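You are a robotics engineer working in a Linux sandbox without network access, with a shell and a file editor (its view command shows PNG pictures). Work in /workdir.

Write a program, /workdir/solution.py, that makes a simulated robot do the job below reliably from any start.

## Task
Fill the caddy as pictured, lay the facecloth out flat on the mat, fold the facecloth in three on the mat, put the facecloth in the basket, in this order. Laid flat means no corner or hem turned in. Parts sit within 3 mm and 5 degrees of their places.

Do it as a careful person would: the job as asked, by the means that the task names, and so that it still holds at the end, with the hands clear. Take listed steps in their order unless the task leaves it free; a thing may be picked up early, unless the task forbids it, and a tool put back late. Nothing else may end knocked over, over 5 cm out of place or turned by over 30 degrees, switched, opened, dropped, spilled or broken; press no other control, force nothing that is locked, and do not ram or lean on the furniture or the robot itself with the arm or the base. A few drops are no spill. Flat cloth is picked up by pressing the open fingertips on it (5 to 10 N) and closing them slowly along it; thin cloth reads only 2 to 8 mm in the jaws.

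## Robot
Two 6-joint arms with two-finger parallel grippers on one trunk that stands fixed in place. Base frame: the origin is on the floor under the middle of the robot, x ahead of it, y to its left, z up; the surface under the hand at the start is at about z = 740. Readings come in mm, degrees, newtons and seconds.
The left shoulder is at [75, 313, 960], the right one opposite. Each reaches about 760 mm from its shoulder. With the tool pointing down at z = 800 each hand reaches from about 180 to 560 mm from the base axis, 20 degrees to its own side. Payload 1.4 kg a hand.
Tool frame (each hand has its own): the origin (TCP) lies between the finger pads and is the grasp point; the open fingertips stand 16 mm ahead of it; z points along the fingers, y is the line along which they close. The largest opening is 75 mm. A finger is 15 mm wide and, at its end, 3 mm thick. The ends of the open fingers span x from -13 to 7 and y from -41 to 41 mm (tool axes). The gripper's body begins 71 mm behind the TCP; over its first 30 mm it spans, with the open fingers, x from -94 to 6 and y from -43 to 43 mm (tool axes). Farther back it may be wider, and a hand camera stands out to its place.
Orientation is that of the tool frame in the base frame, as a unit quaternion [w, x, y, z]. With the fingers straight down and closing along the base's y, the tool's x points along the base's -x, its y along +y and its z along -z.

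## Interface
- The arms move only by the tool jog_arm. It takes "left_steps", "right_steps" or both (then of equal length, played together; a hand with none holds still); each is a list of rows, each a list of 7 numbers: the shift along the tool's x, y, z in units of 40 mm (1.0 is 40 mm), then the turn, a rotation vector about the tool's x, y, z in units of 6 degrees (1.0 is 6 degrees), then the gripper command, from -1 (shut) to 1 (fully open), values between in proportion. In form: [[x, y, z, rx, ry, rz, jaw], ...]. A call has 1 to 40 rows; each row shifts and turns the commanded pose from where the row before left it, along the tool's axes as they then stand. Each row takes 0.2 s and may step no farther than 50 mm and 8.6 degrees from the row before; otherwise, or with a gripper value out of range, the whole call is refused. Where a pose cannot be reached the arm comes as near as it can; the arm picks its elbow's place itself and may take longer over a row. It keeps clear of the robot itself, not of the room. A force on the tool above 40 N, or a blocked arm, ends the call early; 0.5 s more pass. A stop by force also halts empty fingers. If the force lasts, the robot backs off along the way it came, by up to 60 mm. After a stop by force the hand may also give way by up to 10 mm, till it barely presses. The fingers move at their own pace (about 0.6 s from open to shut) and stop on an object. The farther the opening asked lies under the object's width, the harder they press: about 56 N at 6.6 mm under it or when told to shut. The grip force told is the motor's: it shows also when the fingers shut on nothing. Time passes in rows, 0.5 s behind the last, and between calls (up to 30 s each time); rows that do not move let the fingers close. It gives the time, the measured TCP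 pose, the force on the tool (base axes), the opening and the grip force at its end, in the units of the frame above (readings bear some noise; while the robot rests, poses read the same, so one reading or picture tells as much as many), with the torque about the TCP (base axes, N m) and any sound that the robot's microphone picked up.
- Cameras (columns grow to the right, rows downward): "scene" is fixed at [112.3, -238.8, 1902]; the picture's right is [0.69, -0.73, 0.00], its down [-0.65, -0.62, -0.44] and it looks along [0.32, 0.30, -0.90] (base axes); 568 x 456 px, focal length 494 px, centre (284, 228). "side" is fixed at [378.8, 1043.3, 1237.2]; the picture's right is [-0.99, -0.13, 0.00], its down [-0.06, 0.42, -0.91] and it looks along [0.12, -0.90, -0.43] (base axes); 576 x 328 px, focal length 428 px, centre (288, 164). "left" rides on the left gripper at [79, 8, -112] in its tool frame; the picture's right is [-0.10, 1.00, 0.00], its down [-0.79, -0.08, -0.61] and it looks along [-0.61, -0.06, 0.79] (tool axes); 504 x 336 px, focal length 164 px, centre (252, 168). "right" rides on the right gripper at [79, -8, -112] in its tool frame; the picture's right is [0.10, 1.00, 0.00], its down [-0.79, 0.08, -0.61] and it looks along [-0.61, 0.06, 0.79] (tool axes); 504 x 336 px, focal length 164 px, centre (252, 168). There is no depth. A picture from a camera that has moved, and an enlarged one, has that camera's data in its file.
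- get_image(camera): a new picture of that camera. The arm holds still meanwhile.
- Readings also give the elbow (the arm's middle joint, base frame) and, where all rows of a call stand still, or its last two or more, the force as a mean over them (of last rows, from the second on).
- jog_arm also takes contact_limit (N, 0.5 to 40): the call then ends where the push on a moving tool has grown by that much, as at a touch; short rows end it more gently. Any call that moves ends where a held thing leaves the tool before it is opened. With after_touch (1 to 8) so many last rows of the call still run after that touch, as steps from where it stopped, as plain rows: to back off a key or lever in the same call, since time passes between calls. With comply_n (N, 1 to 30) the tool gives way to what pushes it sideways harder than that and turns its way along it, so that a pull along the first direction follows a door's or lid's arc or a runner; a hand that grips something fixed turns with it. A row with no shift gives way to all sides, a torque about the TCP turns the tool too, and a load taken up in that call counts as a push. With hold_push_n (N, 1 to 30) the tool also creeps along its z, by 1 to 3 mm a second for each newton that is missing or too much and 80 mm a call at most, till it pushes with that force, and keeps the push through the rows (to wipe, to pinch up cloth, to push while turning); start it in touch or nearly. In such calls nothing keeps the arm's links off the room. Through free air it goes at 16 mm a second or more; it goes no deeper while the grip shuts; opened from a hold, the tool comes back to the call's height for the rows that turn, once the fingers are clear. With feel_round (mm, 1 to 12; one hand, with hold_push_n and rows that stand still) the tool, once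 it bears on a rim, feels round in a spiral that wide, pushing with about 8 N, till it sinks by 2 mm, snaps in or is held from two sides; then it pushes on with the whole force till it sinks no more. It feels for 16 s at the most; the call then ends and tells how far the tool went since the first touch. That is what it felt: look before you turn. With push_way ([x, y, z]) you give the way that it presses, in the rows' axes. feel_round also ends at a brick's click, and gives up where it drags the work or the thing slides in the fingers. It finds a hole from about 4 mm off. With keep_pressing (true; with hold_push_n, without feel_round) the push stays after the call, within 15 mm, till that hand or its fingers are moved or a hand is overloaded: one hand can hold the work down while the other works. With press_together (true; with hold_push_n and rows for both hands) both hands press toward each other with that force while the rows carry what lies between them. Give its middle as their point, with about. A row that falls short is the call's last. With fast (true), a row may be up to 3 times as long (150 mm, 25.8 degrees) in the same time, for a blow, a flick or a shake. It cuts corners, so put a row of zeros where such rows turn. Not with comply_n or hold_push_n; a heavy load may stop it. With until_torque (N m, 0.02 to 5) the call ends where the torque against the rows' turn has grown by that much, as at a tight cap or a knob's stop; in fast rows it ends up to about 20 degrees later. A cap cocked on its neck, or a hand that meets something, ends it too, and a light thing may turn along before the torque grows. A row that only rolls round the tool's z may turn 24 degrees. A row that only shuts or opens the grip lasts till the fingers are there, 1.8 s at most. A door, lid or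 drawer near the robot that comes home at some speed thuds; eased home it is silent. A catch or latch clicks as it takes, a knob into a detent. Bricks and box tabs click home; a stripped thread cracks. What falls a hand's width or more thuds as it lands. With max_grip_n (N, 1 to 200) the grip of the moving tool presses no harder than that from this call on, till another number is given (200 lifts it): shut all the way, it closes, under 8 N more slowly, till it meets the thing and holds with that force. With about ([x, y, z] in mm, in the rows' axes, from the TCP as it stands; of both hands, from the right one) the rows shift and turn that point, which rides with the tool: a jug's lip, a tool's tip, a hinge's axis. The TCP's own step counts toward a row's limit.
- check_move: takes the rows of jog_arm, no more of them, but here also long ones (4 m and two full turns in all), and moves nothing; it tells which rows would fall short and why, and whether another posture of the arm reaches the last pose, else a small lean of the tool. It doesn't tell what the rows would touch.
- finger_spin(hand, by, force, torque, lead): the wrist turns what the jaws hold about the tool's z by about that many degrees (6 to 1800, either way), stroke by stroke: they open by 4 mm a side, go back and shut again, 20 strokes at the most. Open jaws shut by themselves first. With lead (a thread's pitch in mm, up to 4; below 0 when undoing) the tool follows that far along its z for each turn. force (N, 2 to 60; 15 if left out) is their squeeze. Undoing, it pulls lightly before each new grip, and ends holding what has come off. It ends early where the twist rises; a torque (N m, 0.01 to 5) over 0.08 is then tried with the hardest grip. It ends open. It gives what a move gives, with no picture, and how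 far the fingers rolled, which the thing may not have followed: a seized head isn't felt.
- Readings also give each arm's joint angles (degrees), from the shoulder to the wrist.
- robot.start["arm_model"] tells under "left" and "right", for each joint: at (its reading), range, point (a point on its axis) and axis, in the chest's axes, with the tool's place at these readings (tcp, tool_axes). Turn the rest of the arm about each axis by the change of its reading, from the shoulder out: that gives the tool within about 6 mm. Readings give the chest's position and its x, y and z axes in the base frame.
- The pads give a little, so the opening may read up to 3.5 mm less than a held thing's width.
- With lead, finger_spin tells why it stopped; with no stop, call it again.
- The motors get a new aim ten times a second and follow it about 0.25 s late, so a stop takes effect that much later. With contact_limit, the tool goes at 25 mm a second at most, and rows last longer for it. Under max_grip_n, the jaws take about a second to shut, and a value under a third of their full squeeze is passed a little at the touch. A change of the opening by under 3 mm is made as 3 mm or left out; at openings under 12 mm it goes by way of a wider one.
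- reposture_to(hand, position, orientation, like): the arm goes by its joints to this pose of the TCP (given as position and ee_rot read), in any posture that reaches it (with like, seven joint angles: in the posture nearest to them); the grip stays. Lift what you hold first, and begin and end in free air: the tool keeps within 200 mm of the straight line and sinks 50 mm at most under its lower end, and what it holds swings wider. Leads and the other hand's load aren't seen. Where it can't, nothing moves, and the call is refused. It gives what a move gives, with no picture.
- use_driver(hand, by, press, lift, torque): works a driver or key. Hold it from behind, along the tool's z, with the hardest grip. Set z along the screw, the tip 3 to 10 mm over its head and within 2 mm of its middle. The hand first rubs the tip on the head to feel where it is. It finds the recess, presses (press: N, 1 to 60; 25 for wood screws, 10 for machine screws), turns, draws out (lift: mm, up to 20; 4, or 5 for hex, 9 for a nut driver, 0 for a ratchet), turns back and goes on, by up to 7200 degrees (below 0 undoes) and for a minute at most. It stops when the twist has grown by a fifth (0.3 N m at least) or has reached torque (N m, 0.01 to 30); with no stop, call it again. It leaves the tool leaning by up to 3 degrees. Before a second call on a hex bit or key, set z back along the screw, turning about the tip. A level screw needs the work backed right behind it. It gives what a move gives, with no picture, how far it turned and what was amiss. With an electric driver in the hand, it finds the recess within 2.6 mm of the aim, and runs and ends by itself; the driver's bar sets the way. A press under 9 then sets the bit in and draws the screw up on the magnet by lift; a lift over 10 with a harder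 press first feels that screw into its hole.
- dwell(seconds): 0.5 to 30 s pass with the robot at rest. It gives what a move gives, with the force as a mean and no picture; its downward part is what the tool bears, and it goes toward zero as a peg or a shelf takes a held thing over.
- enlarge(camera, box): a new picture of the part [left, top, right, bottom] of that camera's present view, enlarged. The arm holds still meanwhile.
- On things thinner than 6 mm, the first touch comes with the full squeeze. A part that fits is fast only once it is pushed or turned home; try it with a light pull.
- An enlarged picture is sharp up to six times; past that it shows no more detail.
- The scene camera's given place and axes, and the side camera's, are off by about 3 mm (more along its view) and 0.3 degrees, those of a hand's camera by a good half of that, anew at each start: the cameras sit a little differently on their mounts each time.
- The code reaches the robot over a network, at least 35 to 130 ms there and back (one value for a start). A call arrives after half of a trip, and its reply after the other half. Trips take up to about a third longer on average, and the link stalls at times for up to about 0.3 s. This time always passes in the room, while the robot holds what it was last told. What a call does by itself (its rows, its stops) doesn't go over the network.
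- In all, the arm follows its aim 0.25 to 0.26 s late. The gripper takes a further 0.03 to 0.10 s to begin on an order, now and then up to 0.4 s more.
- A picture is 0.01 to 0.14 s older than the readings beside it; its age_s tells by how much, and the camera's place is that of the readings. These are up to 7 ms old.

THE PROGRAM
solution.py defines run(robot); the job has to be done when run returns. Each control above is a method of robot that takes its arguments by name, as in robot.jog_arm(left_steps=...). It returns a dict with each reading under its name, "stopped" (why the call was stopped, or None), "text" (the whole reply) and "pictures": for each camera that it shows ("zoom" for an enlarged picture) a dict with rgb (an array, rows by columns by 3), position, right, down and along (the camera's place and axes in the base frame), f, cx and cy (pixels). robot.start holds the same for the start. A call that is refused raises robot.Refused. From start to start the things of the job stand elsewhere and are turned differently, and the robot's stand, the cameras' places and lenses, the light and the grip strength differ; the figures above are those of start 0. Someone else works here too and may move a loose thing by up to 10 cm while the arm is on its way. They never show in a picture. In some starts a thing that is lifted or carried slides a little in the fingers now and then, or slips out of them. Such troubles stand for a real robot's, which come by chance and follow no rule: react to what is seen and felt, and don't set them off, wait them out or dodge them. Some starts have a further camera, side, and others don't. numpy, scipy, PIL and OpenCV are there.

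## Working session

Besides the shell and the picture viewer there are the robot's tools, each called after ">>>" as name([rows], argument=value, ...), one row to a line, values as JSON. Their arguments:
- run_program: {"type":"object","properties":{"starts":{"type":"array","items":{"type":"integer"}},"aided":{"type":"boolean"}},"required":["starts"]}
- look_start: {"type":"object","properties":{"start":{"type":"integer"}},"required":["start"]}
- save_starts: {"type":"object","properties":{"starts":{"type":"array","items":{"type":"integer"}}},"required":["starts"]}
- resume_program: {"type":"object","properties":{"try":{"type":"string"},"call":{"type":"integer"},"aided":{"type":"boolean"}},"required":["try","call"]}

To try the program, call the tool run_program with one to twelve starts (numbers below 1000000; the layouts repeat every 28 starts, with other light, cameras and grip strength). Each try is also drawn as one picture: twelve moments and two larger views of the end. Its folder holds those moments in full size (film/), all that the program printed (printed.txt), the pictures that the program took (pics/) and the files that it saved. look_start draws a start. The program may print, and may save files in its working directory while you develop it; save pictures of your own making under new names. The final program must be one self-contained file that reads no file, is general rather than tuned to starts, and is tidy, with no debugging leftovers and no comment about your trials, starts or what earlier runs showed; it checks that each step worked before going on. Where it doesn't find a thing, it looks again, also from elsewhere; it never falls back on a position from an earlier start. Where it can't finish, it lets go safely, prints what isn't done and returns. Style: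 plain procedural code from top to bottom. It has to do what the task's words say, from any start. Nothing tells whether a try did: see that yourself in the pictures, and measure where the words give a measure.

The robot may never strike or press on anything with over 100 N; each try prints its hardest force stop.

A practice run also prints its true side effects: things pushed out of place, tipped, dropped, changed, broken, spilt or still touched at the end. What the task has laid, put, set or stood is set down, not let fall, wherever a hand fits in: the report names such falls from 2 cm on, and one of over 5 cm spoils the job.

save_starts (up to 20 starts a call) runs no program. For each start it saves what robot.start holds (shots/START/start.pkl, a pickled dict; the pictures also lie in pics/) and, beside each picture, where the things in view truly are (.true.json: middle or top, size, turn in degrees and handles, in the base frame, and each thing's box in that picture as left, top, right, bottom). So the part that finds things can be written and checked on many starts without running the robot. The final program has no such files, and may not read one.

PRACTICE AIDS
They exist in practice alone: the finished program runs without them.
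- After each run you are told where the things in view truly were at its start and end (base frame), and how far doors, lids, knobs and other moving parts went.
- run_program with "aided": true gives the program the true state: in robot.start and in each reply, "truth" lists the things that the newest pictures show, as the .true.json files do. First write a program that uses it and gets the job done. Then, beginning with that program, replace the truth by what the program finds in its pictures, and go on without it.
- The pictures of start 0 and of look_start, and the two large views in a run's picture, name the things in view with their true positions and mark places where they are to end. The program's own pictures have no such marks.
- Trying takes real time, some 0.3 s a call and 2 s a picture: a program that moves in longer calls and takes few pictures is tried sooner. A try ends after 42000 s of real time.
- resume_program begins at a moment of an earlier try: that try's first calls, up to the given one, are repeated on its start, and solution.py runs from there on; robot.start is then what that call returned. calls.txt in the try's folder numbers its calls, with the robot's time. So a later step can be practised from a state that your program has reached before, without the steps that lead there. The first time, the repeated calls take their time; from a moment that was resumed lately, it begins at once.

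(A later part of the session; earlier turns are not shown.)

View /workdir/v/a.png

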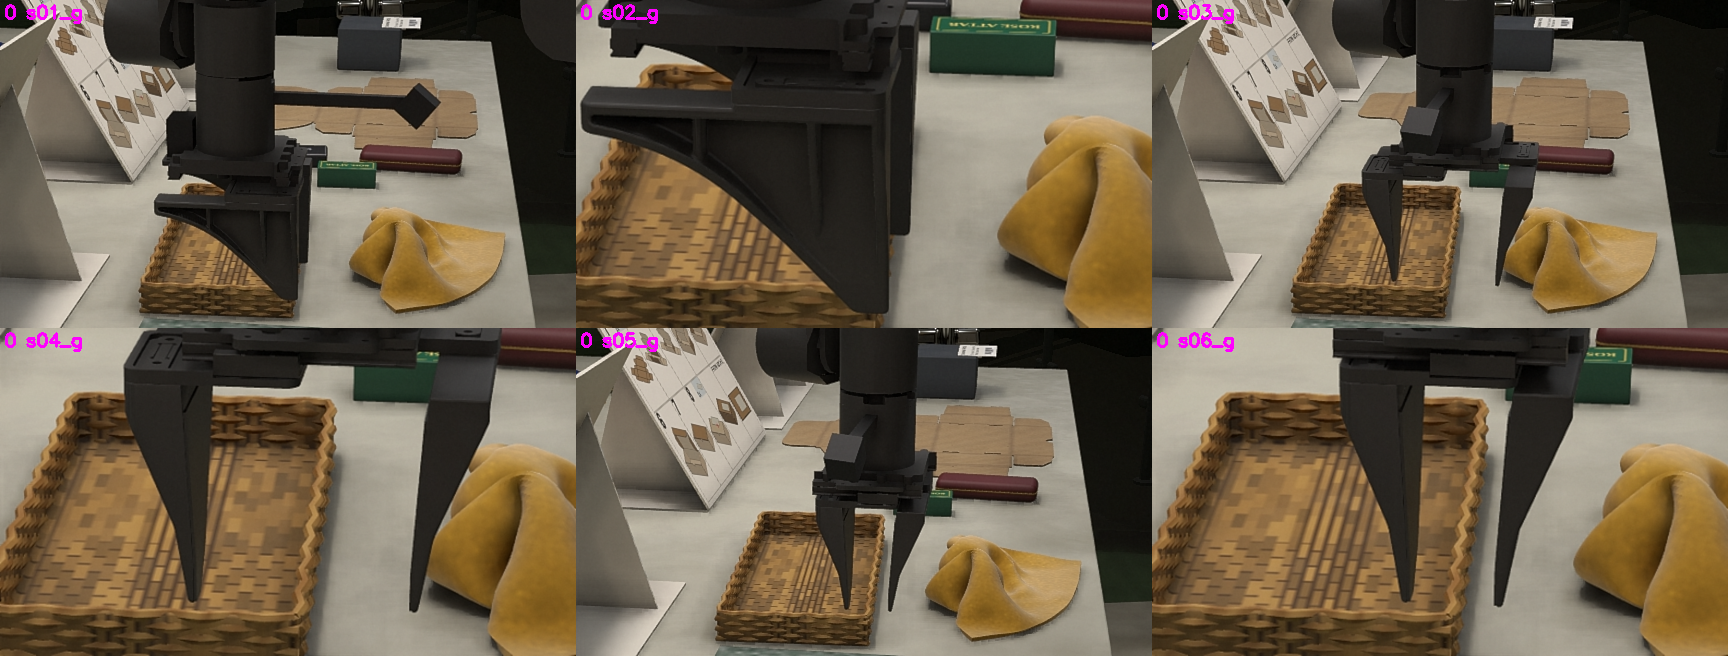

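```bash
cd /workdir; ls; ls src dev runs; cat src/p1_motion.py src/p2_moves.py
```

```text
dev
pics
runs
shots
solution.py
src
start0
v
dev:
__pycache__
_all.py
base0.py
build.py
calfit.pkl
exp_cal.py
h.py
head.py
kin.py
lib.py
sh.py
shn.py
t_cal.py
t_col.py
t_fric.py
t_geo.py
t_model.py
t_scene.py
t_stiff.py

runs:
003_start0
004_start0
005_start0
006_start0
006_start11
006_start14
006_start3
006_start4
006_start5
007_start1
007_start11
007_start14
007_start18
007_start2
007_start21
007_start26
007_start27
007_start4
007_start6
007_start8
007_start9
008_start0
008_start3

src:
__pycache__
p1_motion.py
p2_moves.py
p3_vision.py
p4_world.py
"""Fill the toiletry caddy, lay the facecloth flat, fold it in three and put it in the basket."""
import cv2
import numpy as np
from scipy import ndimage
from scipy.optimize import least_squares
from scipy.spatial.transform import Rotation

HANDS = ("left", "right")
SIDE = {"left": 1, "right": -1}
JOINTS = [0, 1, 3, 4, 5, 6]                 # the third reading belongs to no real joint
TABLE = 740.0
UP = np.array([0.0, 0.0, 1.0])
TIP = np.array([-3.0, 0.0, 16.0])           # middle of the fingertips, tool frame

S = {}                                      # the robot, its last reply and what has been learnt


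# ---------------------------------------------------------------- geometry

def vec(*values):
    return np.array(values, float)


def norm(v):
    return float(np.linalg.norm(v))


def unit(v):
    return np.asarray(v, float) / max(norm(v), 1e-9)


def at(xy, z):
    return vec(xy[0], xy[1], z)


def rot(v):
    return Rotation.from_rotvec(v).as_matrix()


def rotvec(R):
    return Rotation.from_matrix(R).as_rotvec()


def turn(degrees):
    return rot(UP * np.radians(degrees))


def heading(v):
    return float(np.degrees(np.arctan2(v[1], v[0])))


def direction(degrees):
    return vec(np.cos(np.radians(degrees)), np.sin(np.radians(degrees)))


def wrap(degrees, period=360.0):
    return (degrees + period / 2) % period - period / 2


def attitude(yaw, pitch=0.0, roll=0.0):
    """Fingers down, then leaning by pitch toward the heading yaw; they close across that heading."""
    return turn(yaw) @ rot([0, -np.radians(pitch), 0]) @ rot([np.radians(roll), 0, 0]) @ np.diag([-1.0, 1.0, -1.0])


def from_shoulder(hand, p):
    return vec(p[0], p[1]) - S["arm"][hand]["points"][0][:2]


# ---------------------------------------------------------------- arm model

def load_arm(start, hand):
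    model = start["arm_model"][hand]
    chest = np.array(start["chest position"])
    return {"at": np.array(model["at"])[JOINTS], "range": np.array(model["range"])[JOINTS],
            "points": np.array(model["point"])[JOINTS] + chest,
            "axes": np.array([unit(model["axis"][j]) for j in JOINTS]),
            "tcp": np.array(model["tcp"]) + chest,
            "tool": Rotation.from_matrix(np.array(model["tool_axes"]).T).as_matrix()}


def forward(hand, q):
    """Tool position and orientation at the joint angles q, and each joint's axis and a point on it."""
    arm = S["arm"][hand]
    turns = rot(arm["axes"] * np.radians(q - arm["at"])[:, None])
    R, t, axes, points = np.eye(3), np.zeros(3), [], []
    for axis, point, Q in zip(arm["axes"], arm["points"], turns):
        axes.append(R @ axis)
        points.append(R @ point + t)
        t, R = t + R @ (point - Q @ point), R @ Q
    return R @ arm["tcp"] + t, R @ arm["tool"], np.array(axes), np.array(points)


def inverse(hand, P, R, q=None):
    """Joint angles for a tool pose and the room (degrees) to the nearest joint limit; below 0 if out of reach."""
    low, high = S["arm"][hand]["range"].T
    if q is None:
        q = vec(-SIDE[hand] * heading(from_shoulder(hand, P)), 35, 75, 50, 90, 0)
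    for _ in range(30):
        p, r, axes, points = forward(hand, q)
        error = np.r_[P - p, 200 * rotvec(R @ r.T)]
        if norm(error) < 0.05:
            return q, float(min((q - low).min(), (high - q).min()))
        J = np.r_[np.cross(axes, p - points).T, 200 * axes.T]
        step = np.degrees(np.linalg.solve(J.T @ J + 20 * np.eye(6), J.T @ error))
        q = np.clip(q + step * min(1, 25 / np.abs(step).max()), low, high)
    return q, -1.0 - norm(error)


# ---------------------------------------------------------------- where the hands truly are

# What lies between the readings and the truth: joint offsets, shift and tilt of the arm's base,
# shift and tilt of the hand camera on its mount.
ERROR_MEAN = np.r_[np.zeros(10), -1.0, np.zeros(6)]
ERROR_SPREAD = vec(0.7, 1.2, 1.2, 1.8, 1.8, 1.8, 7, 4, 4, 0.25, 0.4, 1.7, 1.7, 1.7, 0.2, 0.2, 0.2)
CAMERA_MOUNT = vec(79, 0, -112)
FRICTION = vec(0.2, 0.75, 0.75, 0.65, 0.45, 0.38)       # degrees by which each joint trails its command


def reading(hand):
    reply = S["reply"]
    return np.array(reply[hand + "_position"]), Rotation.from_quat(np.roll(reply[hand + "_ee_rot"], -1)).as_matrix()


def angles(hand):
    return inverse(hand, *reading(hand), np.array(S["reply"][hand + "_joint angles"])[JOINTS])[0]


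def opening(hand):
    return S["reply"][hand + "_grip_width"]


def error_terms(hand, q, camera=False):
    """How each error shifts (mm) and turns (degrees) the tool, or its camera, about the TCP."""
    P, R, axes, points = forward(hand, q)

    def turning(about, pivots):
        return np.r_[np.radians(np.cross(about, P - pivots)).T, about.T]

    def shifting(ways):
        return np.r_[ways, np.zeros((3, 3))]

    mount = np.c_[shifting(R), turning(R.T, P + R @ CAMERA_MOUNT)]
    return np.c_[turning(axes, points), shifting(np.eye(3)), turning(np.eye(3)[:2], points[0]), mount * camera]


def hand_error(hand, q, camera=False):
    information, weighted = S["errors"][hand]
    return error_terms(hand, q, camera) @ np.linalg.solve(information, weighted)


def learn_error(hand, q, seen, covariance):
    terms = error_terms(hand, q, camera=True)
    weight = np.linalg.inv(covariance + np.diag([0.8] * 3 + [0.15] * 3) ** 2)
    information, weighted = S["errors"][hand]
    S["errors"][hand] = information + terms.T @ weight @ terms, weighted + terms.T @ weight @ seen


def tool_pose(hand):
    P, R = reading(hand)
    error = hand_error(hand, angles(hand))
    return P + error[:3], rot(np.radians(error[3:])) @ R


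def solve(hand, P, R, q=None):
    """The joint readings at which the tool truly has this pose, and the room to the joint limits."""
    q, room = inverse(hand, P, R, q)
    for _ in range(2):
        error = hand_error(hand, q)
        q, room = inverse(hand, P - error[:3], rot(-np.radians(error[3:])) @ R, q)
    return q, room


def reachable(hand, poses, room=5.0):
    return all(solve(hand, P, R)[1] >= room for P, R in poses)


# ---------------------------------------------------------------- moving

def begin(robot):
    S.update(robot=robot, start=robot.start, reply=robot.start, arm={}, errors={}, aim={}, jaw={}, lag={})
    for hand in HANDS:
        S["arm"][hand] = load_arm(robot.start, hand)
        S["errors"][hand] = np.diag(ERROR_SPREAD ** -2), ERROR_MEAN / ERROR_SPREAD ** 2
        S["aim"][hand] = angles(hand)
        S["jaw"][hand] = 75.0
        S["lag"][hand] = np.array([-0.7 * FRICTION, 0.7 * FRICTION])


def send(tracks, jaws=None, **options):
    """Play rows that lead each hand through its list of joint aims. Returns why it stopped early, or None."""
    S["jaw"].update(jaws or {})
    count = max(len(track) for track in tracks.values())
    for first in range(0, count, 40):
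        steps, played = {}, {}
        for hand, track in tracks.items():
            played[hand] = [S["aim"][hand]] + list(track[first:first + 40])
            poses = [forward(hand, q)[:2] for q in played[hand]]
            jaw = float(np.clip(S["jaw"][hand] / 37.5 - 1, -1, 1))
            steps[hand + "_steps"] = [[*map(float, R0.T @ (P1 - P0) / 40), *map(float, np.degrees(rotvec(R0.T @ R1)) / 6), jaw]
                                      for (P0, R0), (P1, R1) in zip(poses, poses[1:])]
        S["reply"] = S["robot"].jog_arm(**steps, **options)
        stopped = S["reply"]["stopped"]
        for hand, track in played.items():
            q = angles(hand)
            S["aim"][hand] = min(track, key=lambda aim: norm(aim - q)) if stopped else track[-1]
            if stopped or np.abs(S["aim"][hand] - q).max() > 8:
                S["aim"][hand] = q + np.clip(S["aim"][hand] - q, -FRICTION, FRICTION)
        if stopped:
            return stopped
    return None


def between(hand, q0, q1, count, straight):
    """Joint aims from q0 to q1, with the tool on a straight line or else with the joints turning evenly."""
    shares = np.arange(1, count + 1) / count
    if not straight:
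        return [q0 + s * (q1 - q0) for s in shares]
    (P0, R0), (P1, R1) = forward(hand, q0)[:2], forward(hand, q1)[:2]
    return [inverse(hand, P0 + s * (P1 - P0), R0 @ rot(s * rotvec(R0.T @ R1)), q0 + s * (q1 - q0))[0] for s in shares]


def row_length(hand, track, speed):
    poses = [forward(hand, q)[:2] for q in track]
    return max(max(norm(P1 - P0) / min(48, speed * 0.2), np.degrees(norm(rotvec(R0.T @ R1))) / 8.3)
               for (P0, R0), (P1, R1) in zip(poses, poses[1:]))


def move_joints(goals, jaws=None, speed=240, straight=True, still=0, **options):
    """Take the hands through equally long lists of joint aims, in step with each other."""
    tracks = {hand: [S["aim"][hand]] for hand in goals}
    for leg in zip(*goals.values()):
        count, length = 1, 2.0
        while length > 1:
            parts = {hand: [tracks[hand][-1]] + between(hand, tracks[hand][-1], q, count, straight)
                     for hand, q in zip(goals, leg)}
            length = max(row_length(hand, part, speed) for hand, part in parts.items())
            if length > 1 and count > 60:
                straight = False
            count = int(np.ceil(count * length))
        for hand, part in parts.items():
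            tracks[hand] += part[1:]
    return send({hand: track[1:] + track[-1:] * still for hand, track in tracks.items()}, jaws, **options)


def move(paths, jaws=None, **options):
    """Take the hands through equally long lists of true tool poses."""
    return move_joints({hand: [solve(hand, P, R)[0] for P, R in path] for hand, path in paths.items()}, jaws, **options)


def grip(jaws, rows=1, **options):
    return send({hand: [S["aim"][hand]] * rows for hand in jaws}, jaws, **options)


def creep(goals, point=np.zeros(3), speed=60):
    """One short step to true tool poses, with each joint's friction allowed for; point (tool frame) is kept exact."""
    aims, gaps, before = {}, {}, {}
    for hand, (P, R) in goals.items():
        q = before[hand] = angles(hand)
        lag = S["lag"][hand]
        lag[0], lag[1] = np.minimum(lag[0], S["aim"][hand] - q), np.maximum(lag[1], S["aim"][hand] - q)
        gap = solve(hand, P, R, q)[0] - q
        p, r, axes, points = forward(hand, q)
        lever = np.cross(axes, p + r @ point - points).T
        idle = np.where(np.abs(gap) < [0, 0, 0, 0.3, 0.3, 0.3], gap, 0)
        gap = gap - idle
        gap[:3] += np.linalg.lstsq(lever[:, :3], lever @ idle, rcond=0.05)[0]
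        gaps[hand] = np.where(np.abs(gap) > 0.02, gap, 0)
        aims[hand] = [np.where(gaps[hand] != 0, q + gap + np.where(gap > 0, lag[1], lag[0]), S["aim"][hand])]
    stopped = move_joints(aims, speed=speed, straight=False, still=1)
    for hand in goals:
        q = angles(hand)
        for edge, sign in zip(S["lag"][hand], (-1, 1)):
            asked, stuck = sign * gaps[hand] > 0, sign * (q - before[hand]) < 0.03
            edge[asked] = (S["aim"][hand] - q + sign * 0.1 * FRICTION * stuck)[asked]
    return stopped


def settle(goals, tolerance=1.5, tries=4, point=np.zeros(3)):
    """Creep until every hand is at its goal. Returns whether they all are."""
    for attempt in range(tries + 1):
        off = {}
        for hand, (P, R) in goals.items():
            p, r = tool_pose(hand)
            if norm(P + R @ point - p - r @ point) > tolerance or np.degrees(norm(rotvec(R @ r.T))) > 1.0:
                off[hand] = P, R
        if not off or attempt == tries:
            return not off
        creep(off, point)


def rise(hands, height, **options):
    """Straight up to this height, the fingers leaning outward as far as the arm needs."""
    paths = {}
    for hand in hands:
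        P, R = tool_pose(hand)
        if P[2] < height - 10:
            out = unit(from_shoulder(hand, P))
            choices = [(at(P[:2] - back * out, height), rot(np.radians(lean) * vec(out[1], -out[0], 0)) @ R)
                       for back in (0, 20, 40, 80) for lean in (0, 5, 10, 20, 30)]
            paths[hand] = [next((pose for pose in choices if reachable(hand, [pose], 2)), choices[-1])]
    return move(paths, **options) if paths else None


def park(hands=HANDS):
    """Swing the hands out to the sides, where they hide nothing from the scene camera."""
    rise(hands, 880)
    rest = vec(-75, 5, 104, 62, 90, 0)
    away = [hand for hand in hands if np.abs(S["aim"][hand] - rest).max() > 5]
    if away:
        move_joints({hand: [np.r_[S["aim"][hand][0] - 15, rest[1:]], rest] if S["aim"][hand][0] > -40 else [rest] * 2
                     for hand in away}, straight=False)
```

```bash
cd /workdir; cat src/p3_vision.py src/p4_world.py; cat dev/head.py dev/h.py dev/build.py dev/shn.py
```

```text
# ---------------------------------------------------------------- cameras and edge fitting

def camera_axes(cam):
    return Rotation.from_matrix(np.array([cam["right"], cam["down"], cam["along"]]).T).as_matrix()


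def placed(cam, position, axes):
    return dict(cam, position=position, right=axes[:, 0], down=axes[:, 1], along=axes[:, 2])


def project(cam, points):
    d = np.asarray(points, float) - cam["position"]
    depth = np.maximum(d @ cam["along"], 1.0)
    return np.stack([cam["cx"] + cam["f"] * (d @ cam["right"]) / depth,
                     cam["cy"] + cam["f"] * (d @ cam["down"]) / depth], -1)


def on_level(cam, pixels, z):
    """Where the rays through these pixels meet the height z."""
    uv = (np.asarray(pixels, float) - [cam["cx"], cam["cy"]]) / cam["f"]
    rays = uv[..., :1] * cam["right"] + uv[..., 1:] * cam["down"] + cam["along"]
    return cam["position"] + rays * (z - cam["position"][2]) / np.minimum(rays[..., 2:], -1e-3)


def in_picture(cam, pixels, margin=0):
    height, width = cam["rgb"].shape[:2]
    return ((pixels > margin) & (pixels < [width - margin, height - margin])).all(-1)


def sample(image, pixels):
    uv = (pixels - 0.5).astype(np.float32)
    return cv2.remap(image, uv[..., 0], uv[..., 1], cv2.INTER_LINEAR, borderMode=cv2.BORDER_REPLICATE)


def balanced(cam):
    """The picture in units of the table's colour, which is the commonest pale, nearly grey one."""
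    rgb = cam["rgb"].astype(np.float32)
    pixels = rgb[::3, ::3].reshape(-1, 3) + 1
    light = pixels.mean(1)
    grey = pixels.min(1) > 0.62 * pixels.max(1)
    pale = grey & (light > 0.6 * np.percentile(light, 95))
    return rgb / np.median(pixels[pale] if pale.sum() > 100 else light[:, None], axis=0).astype(np.float32)


def segment(a, b, spacing):
    """Points along an edge and its direction; the inside lies to the left, seen from outside the body."""
    count = max(2, int(norm(b - a) / spacing))
    share = (np.arange(count)[:, None] + 0.5) / count
    return np.stack([a + share * (b - a), np.tile(unit(b - a), (count, 1))], 1)


def rectangle(sx, sy, z, spacing, y=0.0):
    c = [vec(a * sx / 2, y + b * sy / 2, z) for a, b in ((1, 1), (-1, 1), (-1, -1), (1, -1))]
    return [segment(c[i], c[(i + 1) % 4], spacing) for i in range(4)]


def circle(radius, z, count, y=0.0):
    a = np.linspace(0, 2 * np.pi, count, endpoint=False)
    return np.stack([np.c_[radius * np.cos(a), y + radius * np.sin(a), z + 0 * a],
                     np.c_[-np.sin(a), np.cos(a), 0 * a]], 1)


def posed(edges, origin, R):
    return np.stack([edges[:, 0] @ R.T + origin, edges[:, 1] @ R.T], 1)


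def edge_pixels(cam, edges):
    """The edge points in the picture and their outward normals."""
    uv = project(cam, edges[:, 0])
    along = project(cam, edges[:, 0] + 0.2 * edges[:, 1]) - uv
    along /= np.linalg.norm(along, axis=1, keepdims=True) + 1e-9
    return uv, np.c_[-along[:, 1], along[:, 0]]


def search_edges(image, uv, normals, reach, kinds, score):
    """For each point the offset along its normal of the best edge within reach, and its strength."""
    offsets = np.arange(-reach - 3.5, reach + 3.51, 0.5)
    lines = sample(image, uv[:, None] + normals[:, None] * offsets[:, None])
    wide = ndimage.uniform_filter1d(lines, 3, axis=1)
    step = ndimage.gaussian_filter1d(lines, 1.6, axis=1, order=1)[:, 6:-6] * 4
    value = score(kinds[:, None], wide[:, :-12], wide[:, 12:], step)
    offsets = offsets[6:-6]
    best = np.clip((value * (1 - 0.5 * (offsets / (reach + 1)) ** 2)).argmax(1), 1, len(offsets) - 2)
    rows = np.arange(len(uv))
    for _ in range(2):
        best = np.clip(best + np.array([value[rows, best + k] for k in (-1, 0, 1)]).argmax(0) - 1, 1, len(offsets) - 2)
    a, b, c = (value[rows, best + k] for k in (-1, 0, 1))
    peak = (b >= a) & (b >= c)
    return offsets[best] + 0.25 * (a - c) / np.minimum(a - 2 * b + c, -1e-6) * peak, np.maximum(b, 0) * peak


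def fit_edges(image, model, x, spread, reaches, score, prior=None):
    """Fit the parameters x so that model(x) = (camera, edges, kinds, visible) lies on the picture's edges.

    Returns the parameters, the kinds of the visible points, which of those found their edge, and the covariance.
    """
    x, spread = np.array(x, float), np.array(spread, float)
    prior = x.copy() if prior is None else np.array(prior, float)
    for reach in reaches:
        cam, edges, kinds, visible = model(x)
        uv, normals = edge_pixels(cam, edges)
        use = visible & in_picture(cam, uv, 4)
        if use.sum() < 6:
            return x, kinds[use], np.zeros(use.sum(), bool), np.diag(spread ** 2)
        uv, normals = uv[use], normals[use]
        offset, strength = search_edges(image, uv, normals, reach, kinds[use], score)
        J = np.zeros((len(uv), len(x)))
        for i, nudge in enumerate(np.diag(spread * 0.01)):
            cam, edges = model(x + nudge)[:2]
            J[:, i] = ((project(cam, edges[use, 0]) - uv) * normals).sum(1) * 100
        step = np.zeros(len(x))
        for scale in np.geomspace(reach / 2, max(0.5, reach / 6), 8):
            weight = np.clip(strength - 0.3, 0, 1) / (1 + ((offset - J @ step) / scale) ** 2) ** 2 / scale ** 2 / 4
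            H = J.T @ (J * weight[:, None]) + np.eye(len(x))
            step = np.linalg.solve(H, J.T @ (weight * offset) + (prior - x) / spread)
        x = x + step * spread
    found = (strength > 0.5) & (np.abs(offset - J @ step) < 1.0)
    return x, kinds[use], found, np.linalg.inv(H) * np.outer(spread, spread)


def edge_support(image, cam, edges, kinds, visible, score, gap):
    """How well the edges lie on the picture, judged from colours gap pixels to either side."""
    uv, normals = edge_pixels(cam, edges)
    inner, outer = sample(image, uv + gap * np.stack([-normals, normals]))
    value = np.clip(score(kinds, inner, outer, outer - inner), 0, 1.5)
    return float((value * (visible & in_picture(cam, uv, 2))).sum())


def ramp(value, low, high):
    return np.clip((value - low) / (high - low), 0, 1)


def lightness(c):
    return c.mean(-1)


def greenness(c):
    return (c[..., 1] - c[..., 0]) / (lightness(c) + 0.05)


def yellowness(c):
    return ((c[..., 0] + c[..., 1]) / 2 - c[..., 2]) / (lightness(c) + 0.05)


# ---------------------------------------------------------------- the mat and the caddy as landmarks

MAT_SIZE, MAT_TOP = (340.0, 350.0), TABLE + 4
CADDY_SIZE, CADDY_TOP = (66.0, 170.0), TABLE + 28
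POCKETS = {"shampoo": (62.0, 30.0, None), "lotion": (21.0, 30.0, None),
           "soap": (-19.0, 52.0, 20.0), "dental kit": (-60.0, 27.0, 22.0)}
MAT_EDGE, CADDY_EDGE, POCKET_EDGE = 0, 1, 2
MAT_EDGES = np.concatenate(rectangle(*MAT_SIZE, MAT_TOP, 7))
CADDY_EDGES = np.concatenate(rectangle(*CADDY_SIZE, CADDY_TOP, 4))
POCKET_EDGES = np.concatenate([circle(a / 2, CADDY_TOP, 36, y) if b is None
                               else np.concatenate(rectangle(a, b, CADDY_TOP, 2.6, y)) for y, a, b in POCKETS.values()])


def landmark_score(kinds, inner, outer, step):
    """Edge strength for the green mat on the table, the caddy's top, and its dark pockets; about 1 is clear."""
    rise = lightness(step)
    mat = rise / 0.1 * ramp(greenness(inner), 0.03, 0.12) * ramp(-greenness(outer), -0.12, -0.06) \
        * ramp(lightness(outer), 0.35, 0.55) * ramp(-yellowness(outer), -0.25, -0.15)
    on_top = ramp(yellowness(inner), 0.08, 0.18) * ramp(lightness(inner), 0.35, 0.55) * ramp(greenness(inner), -0.3, -0.2)
    rim = (np.abs(rise) / 0.15 + np.maximum(0, step[..., 2] - step[..., 1]) / 0.08) * on_top * ramp(lightness(outer), 0.15, 0.25)
    pocket = rise / 0.12 * ramp(yellowness(outer), 0.08, 0.18) * ramp(greenness(outer), -0.3, -0.2) \
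        * ramp(lightness(outer) / (lightness(inner) + 0.01), 1.15, 1.5) * ramp(yellowness(inner), 0.0, 0.1)
    return np.where(kinds == MAT_EDGE, mat, np.where(kinds == CADDY_EDGE, rim, pocket))


def landmark_edges(cam, mat=None, caddy=None):
    """Edges of the mat and the caddy, each given as (x, y, yaw), as this camera sees them."""
    edges, kinds = [], []
    if mat is not None:
        e = posed(MAT_EDGES, at(mat, 0), turn(mat[2]))
        facing = (np.cross(e[:, 1], UP) * (cam["position"] - e[:, 0])).sum(1) > 0
        e[facing, 0, 2] = TABLE
        edges.append(e)
        kinds.append(np.full(len(e), MAT_EDGE))
    if caddy is not None:
        for kind, local in ((CADDY_EDGE, CADDY_EDGES), (POCKET_EDGE, POCKET_EDGES)):
            edges.append(posed(local, at(caddy, 0), turn(caddy[2])))
            kinds.append(np.full(len(local), kind))
    edges = np.concatenate(edges)
    return cam, edges, np.concatenate(kinds), (edges[:, 0] - cam["position"]) @ cam["along"] > 30


def nudged(cam, x, pivot):
    """The camera shifted by x[:3] (mm) and turned about the pivot by x[3:] (degrees)."""
    Q = rot(np.radians(x[3:6]))
    return placed(cam, pivot + x[:3] + Q @ (cam["position"] - pivot), Q @ camera_axes(cam))


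# ---------------------------------------------------------------- looking

def scene_view(points=None):
    """A new scene picture, enlarged round the points if any are given, with the camera's place put right."""
    if points is None:
        cam = S["robot"].get_image(camera="scene")["pictures"]["scene"]
    else:
        cam = enlarged("scene", S["scene"], points)
    return placed(cam, S["scene"]["position"], camera_axes(S["scene"]))


def enlarged(name, cam, points):
    size = vec(*cam["rgb"].shape[1::-1])
    uv = project(cam, points)
    low = np.clip(uv.min(0) - 3, 0, size - 24)
    high = np.clip(uv.max(0) + 3, low + 24, size)
    return S["robot"].enlarge(camera=name, box=[int(v) for v in (*low, *high)])["pictures"]["zoom"]


def block(centre, half_x, half_y, top=TABLE, yaw=0.0):
    corners = np.array([[a * half_x, b * half_y, z] for a in (-1, 1) for b in (-1, 1) for z in (TABLE, top)])
    return corners @ turn(yaw).T + at(centre, 0)


def level_grid(low, high, z, step):
    x, y = np.meshgrid(np.arange(low[0], high[0], step), np.arange(low[1], high[1], step), indexing="ij")
    return np.stack([x, y, np.full_like(x, z)], -1)


def from_above(cam, image, grid):
    uv = project(cam, grid)
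    return sample(image, uv) * in_picture(cam, uv)[..., None]


def best_matches(evidence, grid, template, half, yaws, count=1):
    """Slide and turn template(x, y), which is 1 where evidence is expected and -1 where not. Gives (score, pose)s."""
    step = grid[1, 0, 0] - grid[0, 0, 0]
    axis = np.arange(-int(half / step), int(half / step) + 1) * step
    x, y = np.meshgrid(axis, axis, indexing="ij")
    found = []
    for yaw in yaws:
        c, s = direction(yaw)
        kernel = template(c * x + s * y, c * y - s * x).astype(np.float32)
        fit = cv2.filter2D(evidence.astype(np.float32), -1, kernel / kernel.clip(0).sum(), borderType=cv2.BORDER_CONSTANT)
        index = np.unravel_index(fit.argmax(), fit.shape)
        found.append((float(fit[index]), vec(*grid[index][:2], yaw)))
    return sorted(found, key=lambda match: -match[0])[:count]


def slab(x, y, size, margin):
    """A template: 1 on a rectangle, -1 on a margin round it."""
    out = np.maximum(np.abs(x) - size[0] / 2, np.abs(y) - size[1] / 2)
    return (out < 0) * 2.0 - (out < margin)


def guess_mat(cam):
    grid = level_grid((150, -500), (900, 500), MAT_TOP, 5)
    colours = from_above(cam, balanced(cam), grid)
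    green = (greenness(colours) > 0.15) & (lightness(colours) < 0.8) & (yellowness(colours) < 0.25)
    score, pose = best_matches(green, grid, lambda x, y: slab(x, y, MAT_SIZE, 30), 290, range(-45, 45, 3))[0]
    return pose if score > 0.3 else None


def fit_mat(cam, guess):
    """The mat's pose and, from its known size, a better place for the camera."""
    def model(x):
        return landmark_edges(nudged(cam, x, cam["position"]), mat=x[6:])

    x, _, found, _ = fit_edges(balanced(cam), model, np.r_[np.zeros(6), guess], [2, 2, 5, 0.2, 0.2, 0.2, 60, 60, 10],
                               [24, 12, 6, 3, 2], landmark_score)
    return (x[6:], model(x)[0]) if found.sum() > 60 else (None, cam)


def guess_caddy(cam):
    def template(x, y):
        shape = slab(x, y, CADDY_SIZE, 12)
        for middle, a, b in POCKETS.values():
            shape[np.hypot(x, y - middle) < a / 2 if b is None else slab(x, y - middle, (a, b), 0) > 0] = -1
        return shape

    grid = level_grid((200, -100), (850, 750), CADDY_TOP, 2.5)
    colours = from_above(cam, balanced(cam), grid)
    stone = ramp(yellowness(colours), 0.1, 0.2) * ramp(greenness(colours), -0.3, -0.15) * ramp(lightness(colours), 0.55, 0.8)
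    return [pose for score, pose in best_matches(stone, grid, template, 110, range(-180, 180, 6), 8) if score > 0.25]


def fit_caddy(cam, guesses):
    image, best, most = balanced(cam), None, 110
    for guess in guesses:
        x, _, found, _ = fit_edges(image, lambda x: landmark_edges(cam, caddy=x), guess, [20, 20, 10],
                                   [16, 8, 4, 2, 2], landmark_score)
        if found.sum() > most:
            best, most = x, found.sum()
    return best


def find_mat():
    S["scene"] = S["robot"].get_image(camera="scene")["pictures"]["scene"]
    guess = guess_mat(S["scene"])
    if guess is not None:
        S["mat"], cam = fit_mat(scene_view(block(guess, 195, 200, yaw=guess[2])), guess)
        S["scene"] = placed(S["scene"], cam["position"], camera_axes(cam))
    return S.get("mat") is not None


def find_caddy():
    guesses = guess_caddy(scene_view())
    S["caddy"] = fit_caddy(scene_view(block(guesses[0], 70, 115, yaw=guesses[0][2])), guesses) if guesses else None
    return S["caddy"] is not None


def hand_view(hand, points=None):
    """A picture from the hand, enlarged round the points if any are given, placed as the arm model has it."""
    P, error = reading(hand)[0], hand_error(hand, angles(hand), camera=True)
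    if points is None:
        cam = S["robot"].get_image(camera=hand)["pictures"][hand]
    else:
        cam = enlarged(hand, nudged(carried_camera(hand), error, P), points)
    return nudged(cam, error, P)


def carried_camera(hand):
    """The hand's camera where the present readings put it."""
    start = S["start"]
    cam = start["pictures"][hand]
    P, R = reading(hand)
    Q = R @ Rotation.from_quat(np.roll(start[hand + "_ee_rot"], -1)).as_matrix().T
    return placed(cam, P + Q @ (cam["position"] - start[hand + "_position"]), Q @ camera_axes(cam))


def sight_landmarks(hand, wide=False):
    """Look from the hand, measure where it is from the mat and the caddy, and learn from that."""
    cam = S["robot"].get_image(camera=hand)["pictures"][hand]
    image, P, q = balanced(cam), reading(hand)[0], angles(hand)
    expected = hand_error(hand, q, camera=True)

    def model(x):
        return landmark_edges(nudged(cam, x, P), S["mat"], S.get("caddy"))

    starts = [expected]
    if wide:
        blurred = cv2.GaussianBlur(image, (0, 0), 1.5)
        turns = np.stack(np.meshgrid(*[np.arange(-6, 7, 3.0)] * 3), -1).reshape(-1, 3)
        starts = sorted((expected + np.r_[0, 0, 0, t] for t in turns),
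                        key=lambda x: -edge_support(blurred, *model(x), landmark_score, 4))[:3]
    fits = [fit_edges(image, model, x, [12, 12, 12, 4, 4, 4], [12, 8, 5, 3, 2, 2] if wide else [6, 4, 3, 2, 2],
                      landmark_score, expected) for x in starts]
    x, _, found, covariance = max(fits, key=lambda fit: fit[2].sum())
    if found.sum() >= 90:
        learn_error(hand, q, x, covariance)
    return found.sum() >= 90


def calibrate(hand):
    """Learn the arm's errors by looking at the mat and the caddy from several poses over the table."""
    side, good = SIDE[hand], 0
    views = [(-150, 150, 200, -35, 10), (-40, 20, 170, 25, 28), (-110, 0, 140, -45, 5), (-60, 190, 140, -10, 25)]
    for dx, dy, height, swivel, pitch in views + [(dx - 30, dy + 30, h + 40, 0, p + 10) for dx, dy, h, _, p in views]:
        P = at(S["mat"][:2] + [dx, side * dy], TABLE + height)
        leans = [attitude(heading(from_shoulder(hand, P)) + side * swivel, pitch + more) for more in range(0, 31, 5)]
        R = next((R for R in leans if reachable(hand, [(P, R)])), None)
        if R is not None and good < 4:
            move({hand: [(P, R)]}, straight=False, still=1)
            good += sight_landmarks(hand, wide=good < 2)
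    return good >= 2
import sys; sys.path.insert(0,'/workdir/dev')
import build; build.load(globals())
exec(open('/workdir/dev/h.py').read())
# dev helpers, exec'd into the namespace of the program parts
import os, time, builtins, pickle
from PIL import Image
np.set_printoptions(precision=1,suppress=True,linewidth=200)
START=int(os.getcwd().split('start')[-1].split('_')[0]) if 'start' in os.getcwd() else -1
T0=time.time()
def print(*a):
    with open('log.txt','a') as f: builtins.print(*a,file=f)
def tr(name,r=None):
    for t in (r or S['reply']).get('truth',[]):
        if name in t['name']: return t
def show(h,tag=''):
    r=S['reply']; P,R=tool_pose(h)
    print(tag,h,r['clock'],'P',P,'lag',np.round(S['aim'][h]-angles(h),2).tolist(),'F',r.get(h+'_mean force',r[h+'_wrist_force']),'w',r[h+'_grip_width'],r[h+'_grip_force'],r['stopped'] or '')
def keep(tag,cam):
    S['n']=S.get('n',0)+1
    Image.fromarray(cam['rgb']).save(f"s{S['n']:02d}_{tag}.png")
    pickle.dump(cam,open(f"s{S['n']:02d}_{tag}.pkl",'wb'))
def snap(tag,p,rad,cams=('side',)):
    for cam in cams:
        if cam in HANDS: r=S['robot'].get_image(camera=cam); z=r['pictures'][cam]
        else:
            if 'cams' not in S: S['cams']=dict(S['robot'].start.get('pictures',{}))
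            if cam not in S['cams']: S['cams'][cam]=S['robot'].get_image(camera=cam)['pictures'][cam]
            c=S['cams'][cam]; u=project(c,p); k=c['f']*rad/norm(np.array(p)-c['position'])
            H,W=c['rgb'].shape[:2]
            r=S['robot'].enlarge(camera=cam,box=[int(max(0,u[0]-k)),int(max(0,u[1]-k*H/W)),int(min(W,u[0]+k)),int(min(H,u[1]+k*H/W))]); z=r['pictures']['zoom']
        keep(tag,z)
    t=tr('facecloth',r)
    if t: print(tag,np.array(t['own_corners']).astype(int).tolist(),t['lies_open'],t['top_z'])
    return t
def checkpoint(name):
    r=S['robot'].dwell(seconds=0.5); 
    pickle.dump({k:v for k,v in S.items() if k not in('robot','reply')},open(f'ck_{name}.pkl','wb')); print('CHECKPOINT',name,r['clock'])
def restore(robot,path):
    S.update(pickle.load(open(path,'rb'))); S['robot']=robot; S['reply']=robot.start; S['n']=0
import glob
def source(): return ''.join(open(f).read() for f in sorted(glob.glob('/workdir/src/p*.py')))
def load(ns):
    for f in sorted(glob.glob('/workdir/src/p*.py')): exec(compile(open(f).read(),f,'exec'),ns)
if __name__=='__main__': open('/workdir/solution.py','w').write(source())
import sys,os; sys.path.insert(0,'/workdir/dev')
from lib import *
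n=int(sys.argv[1]); cols=int(sys.argv[2]); sc=float(sys.argv[3]); pat=sys.argv[4] if len(sys.argv)>4 else 's[0-9]*'
ds=sorted(glob.glob('/workdir/runs/*'),key=lambda d:int(os.path.basename(d).split('_')[0]))[-n:]
fs=[f for d in ds for f in sorted(glob.glob(d+'/'+pat+'.png'))]
sheet([np.array(Image.open(f).convert('RGB')) for f in fs],cols,'/workdir/v/a.png',[f.split('/')[-2].split('start')[1]+' '+os.path.basename(f)[:-4] for f in fs],sc)
```

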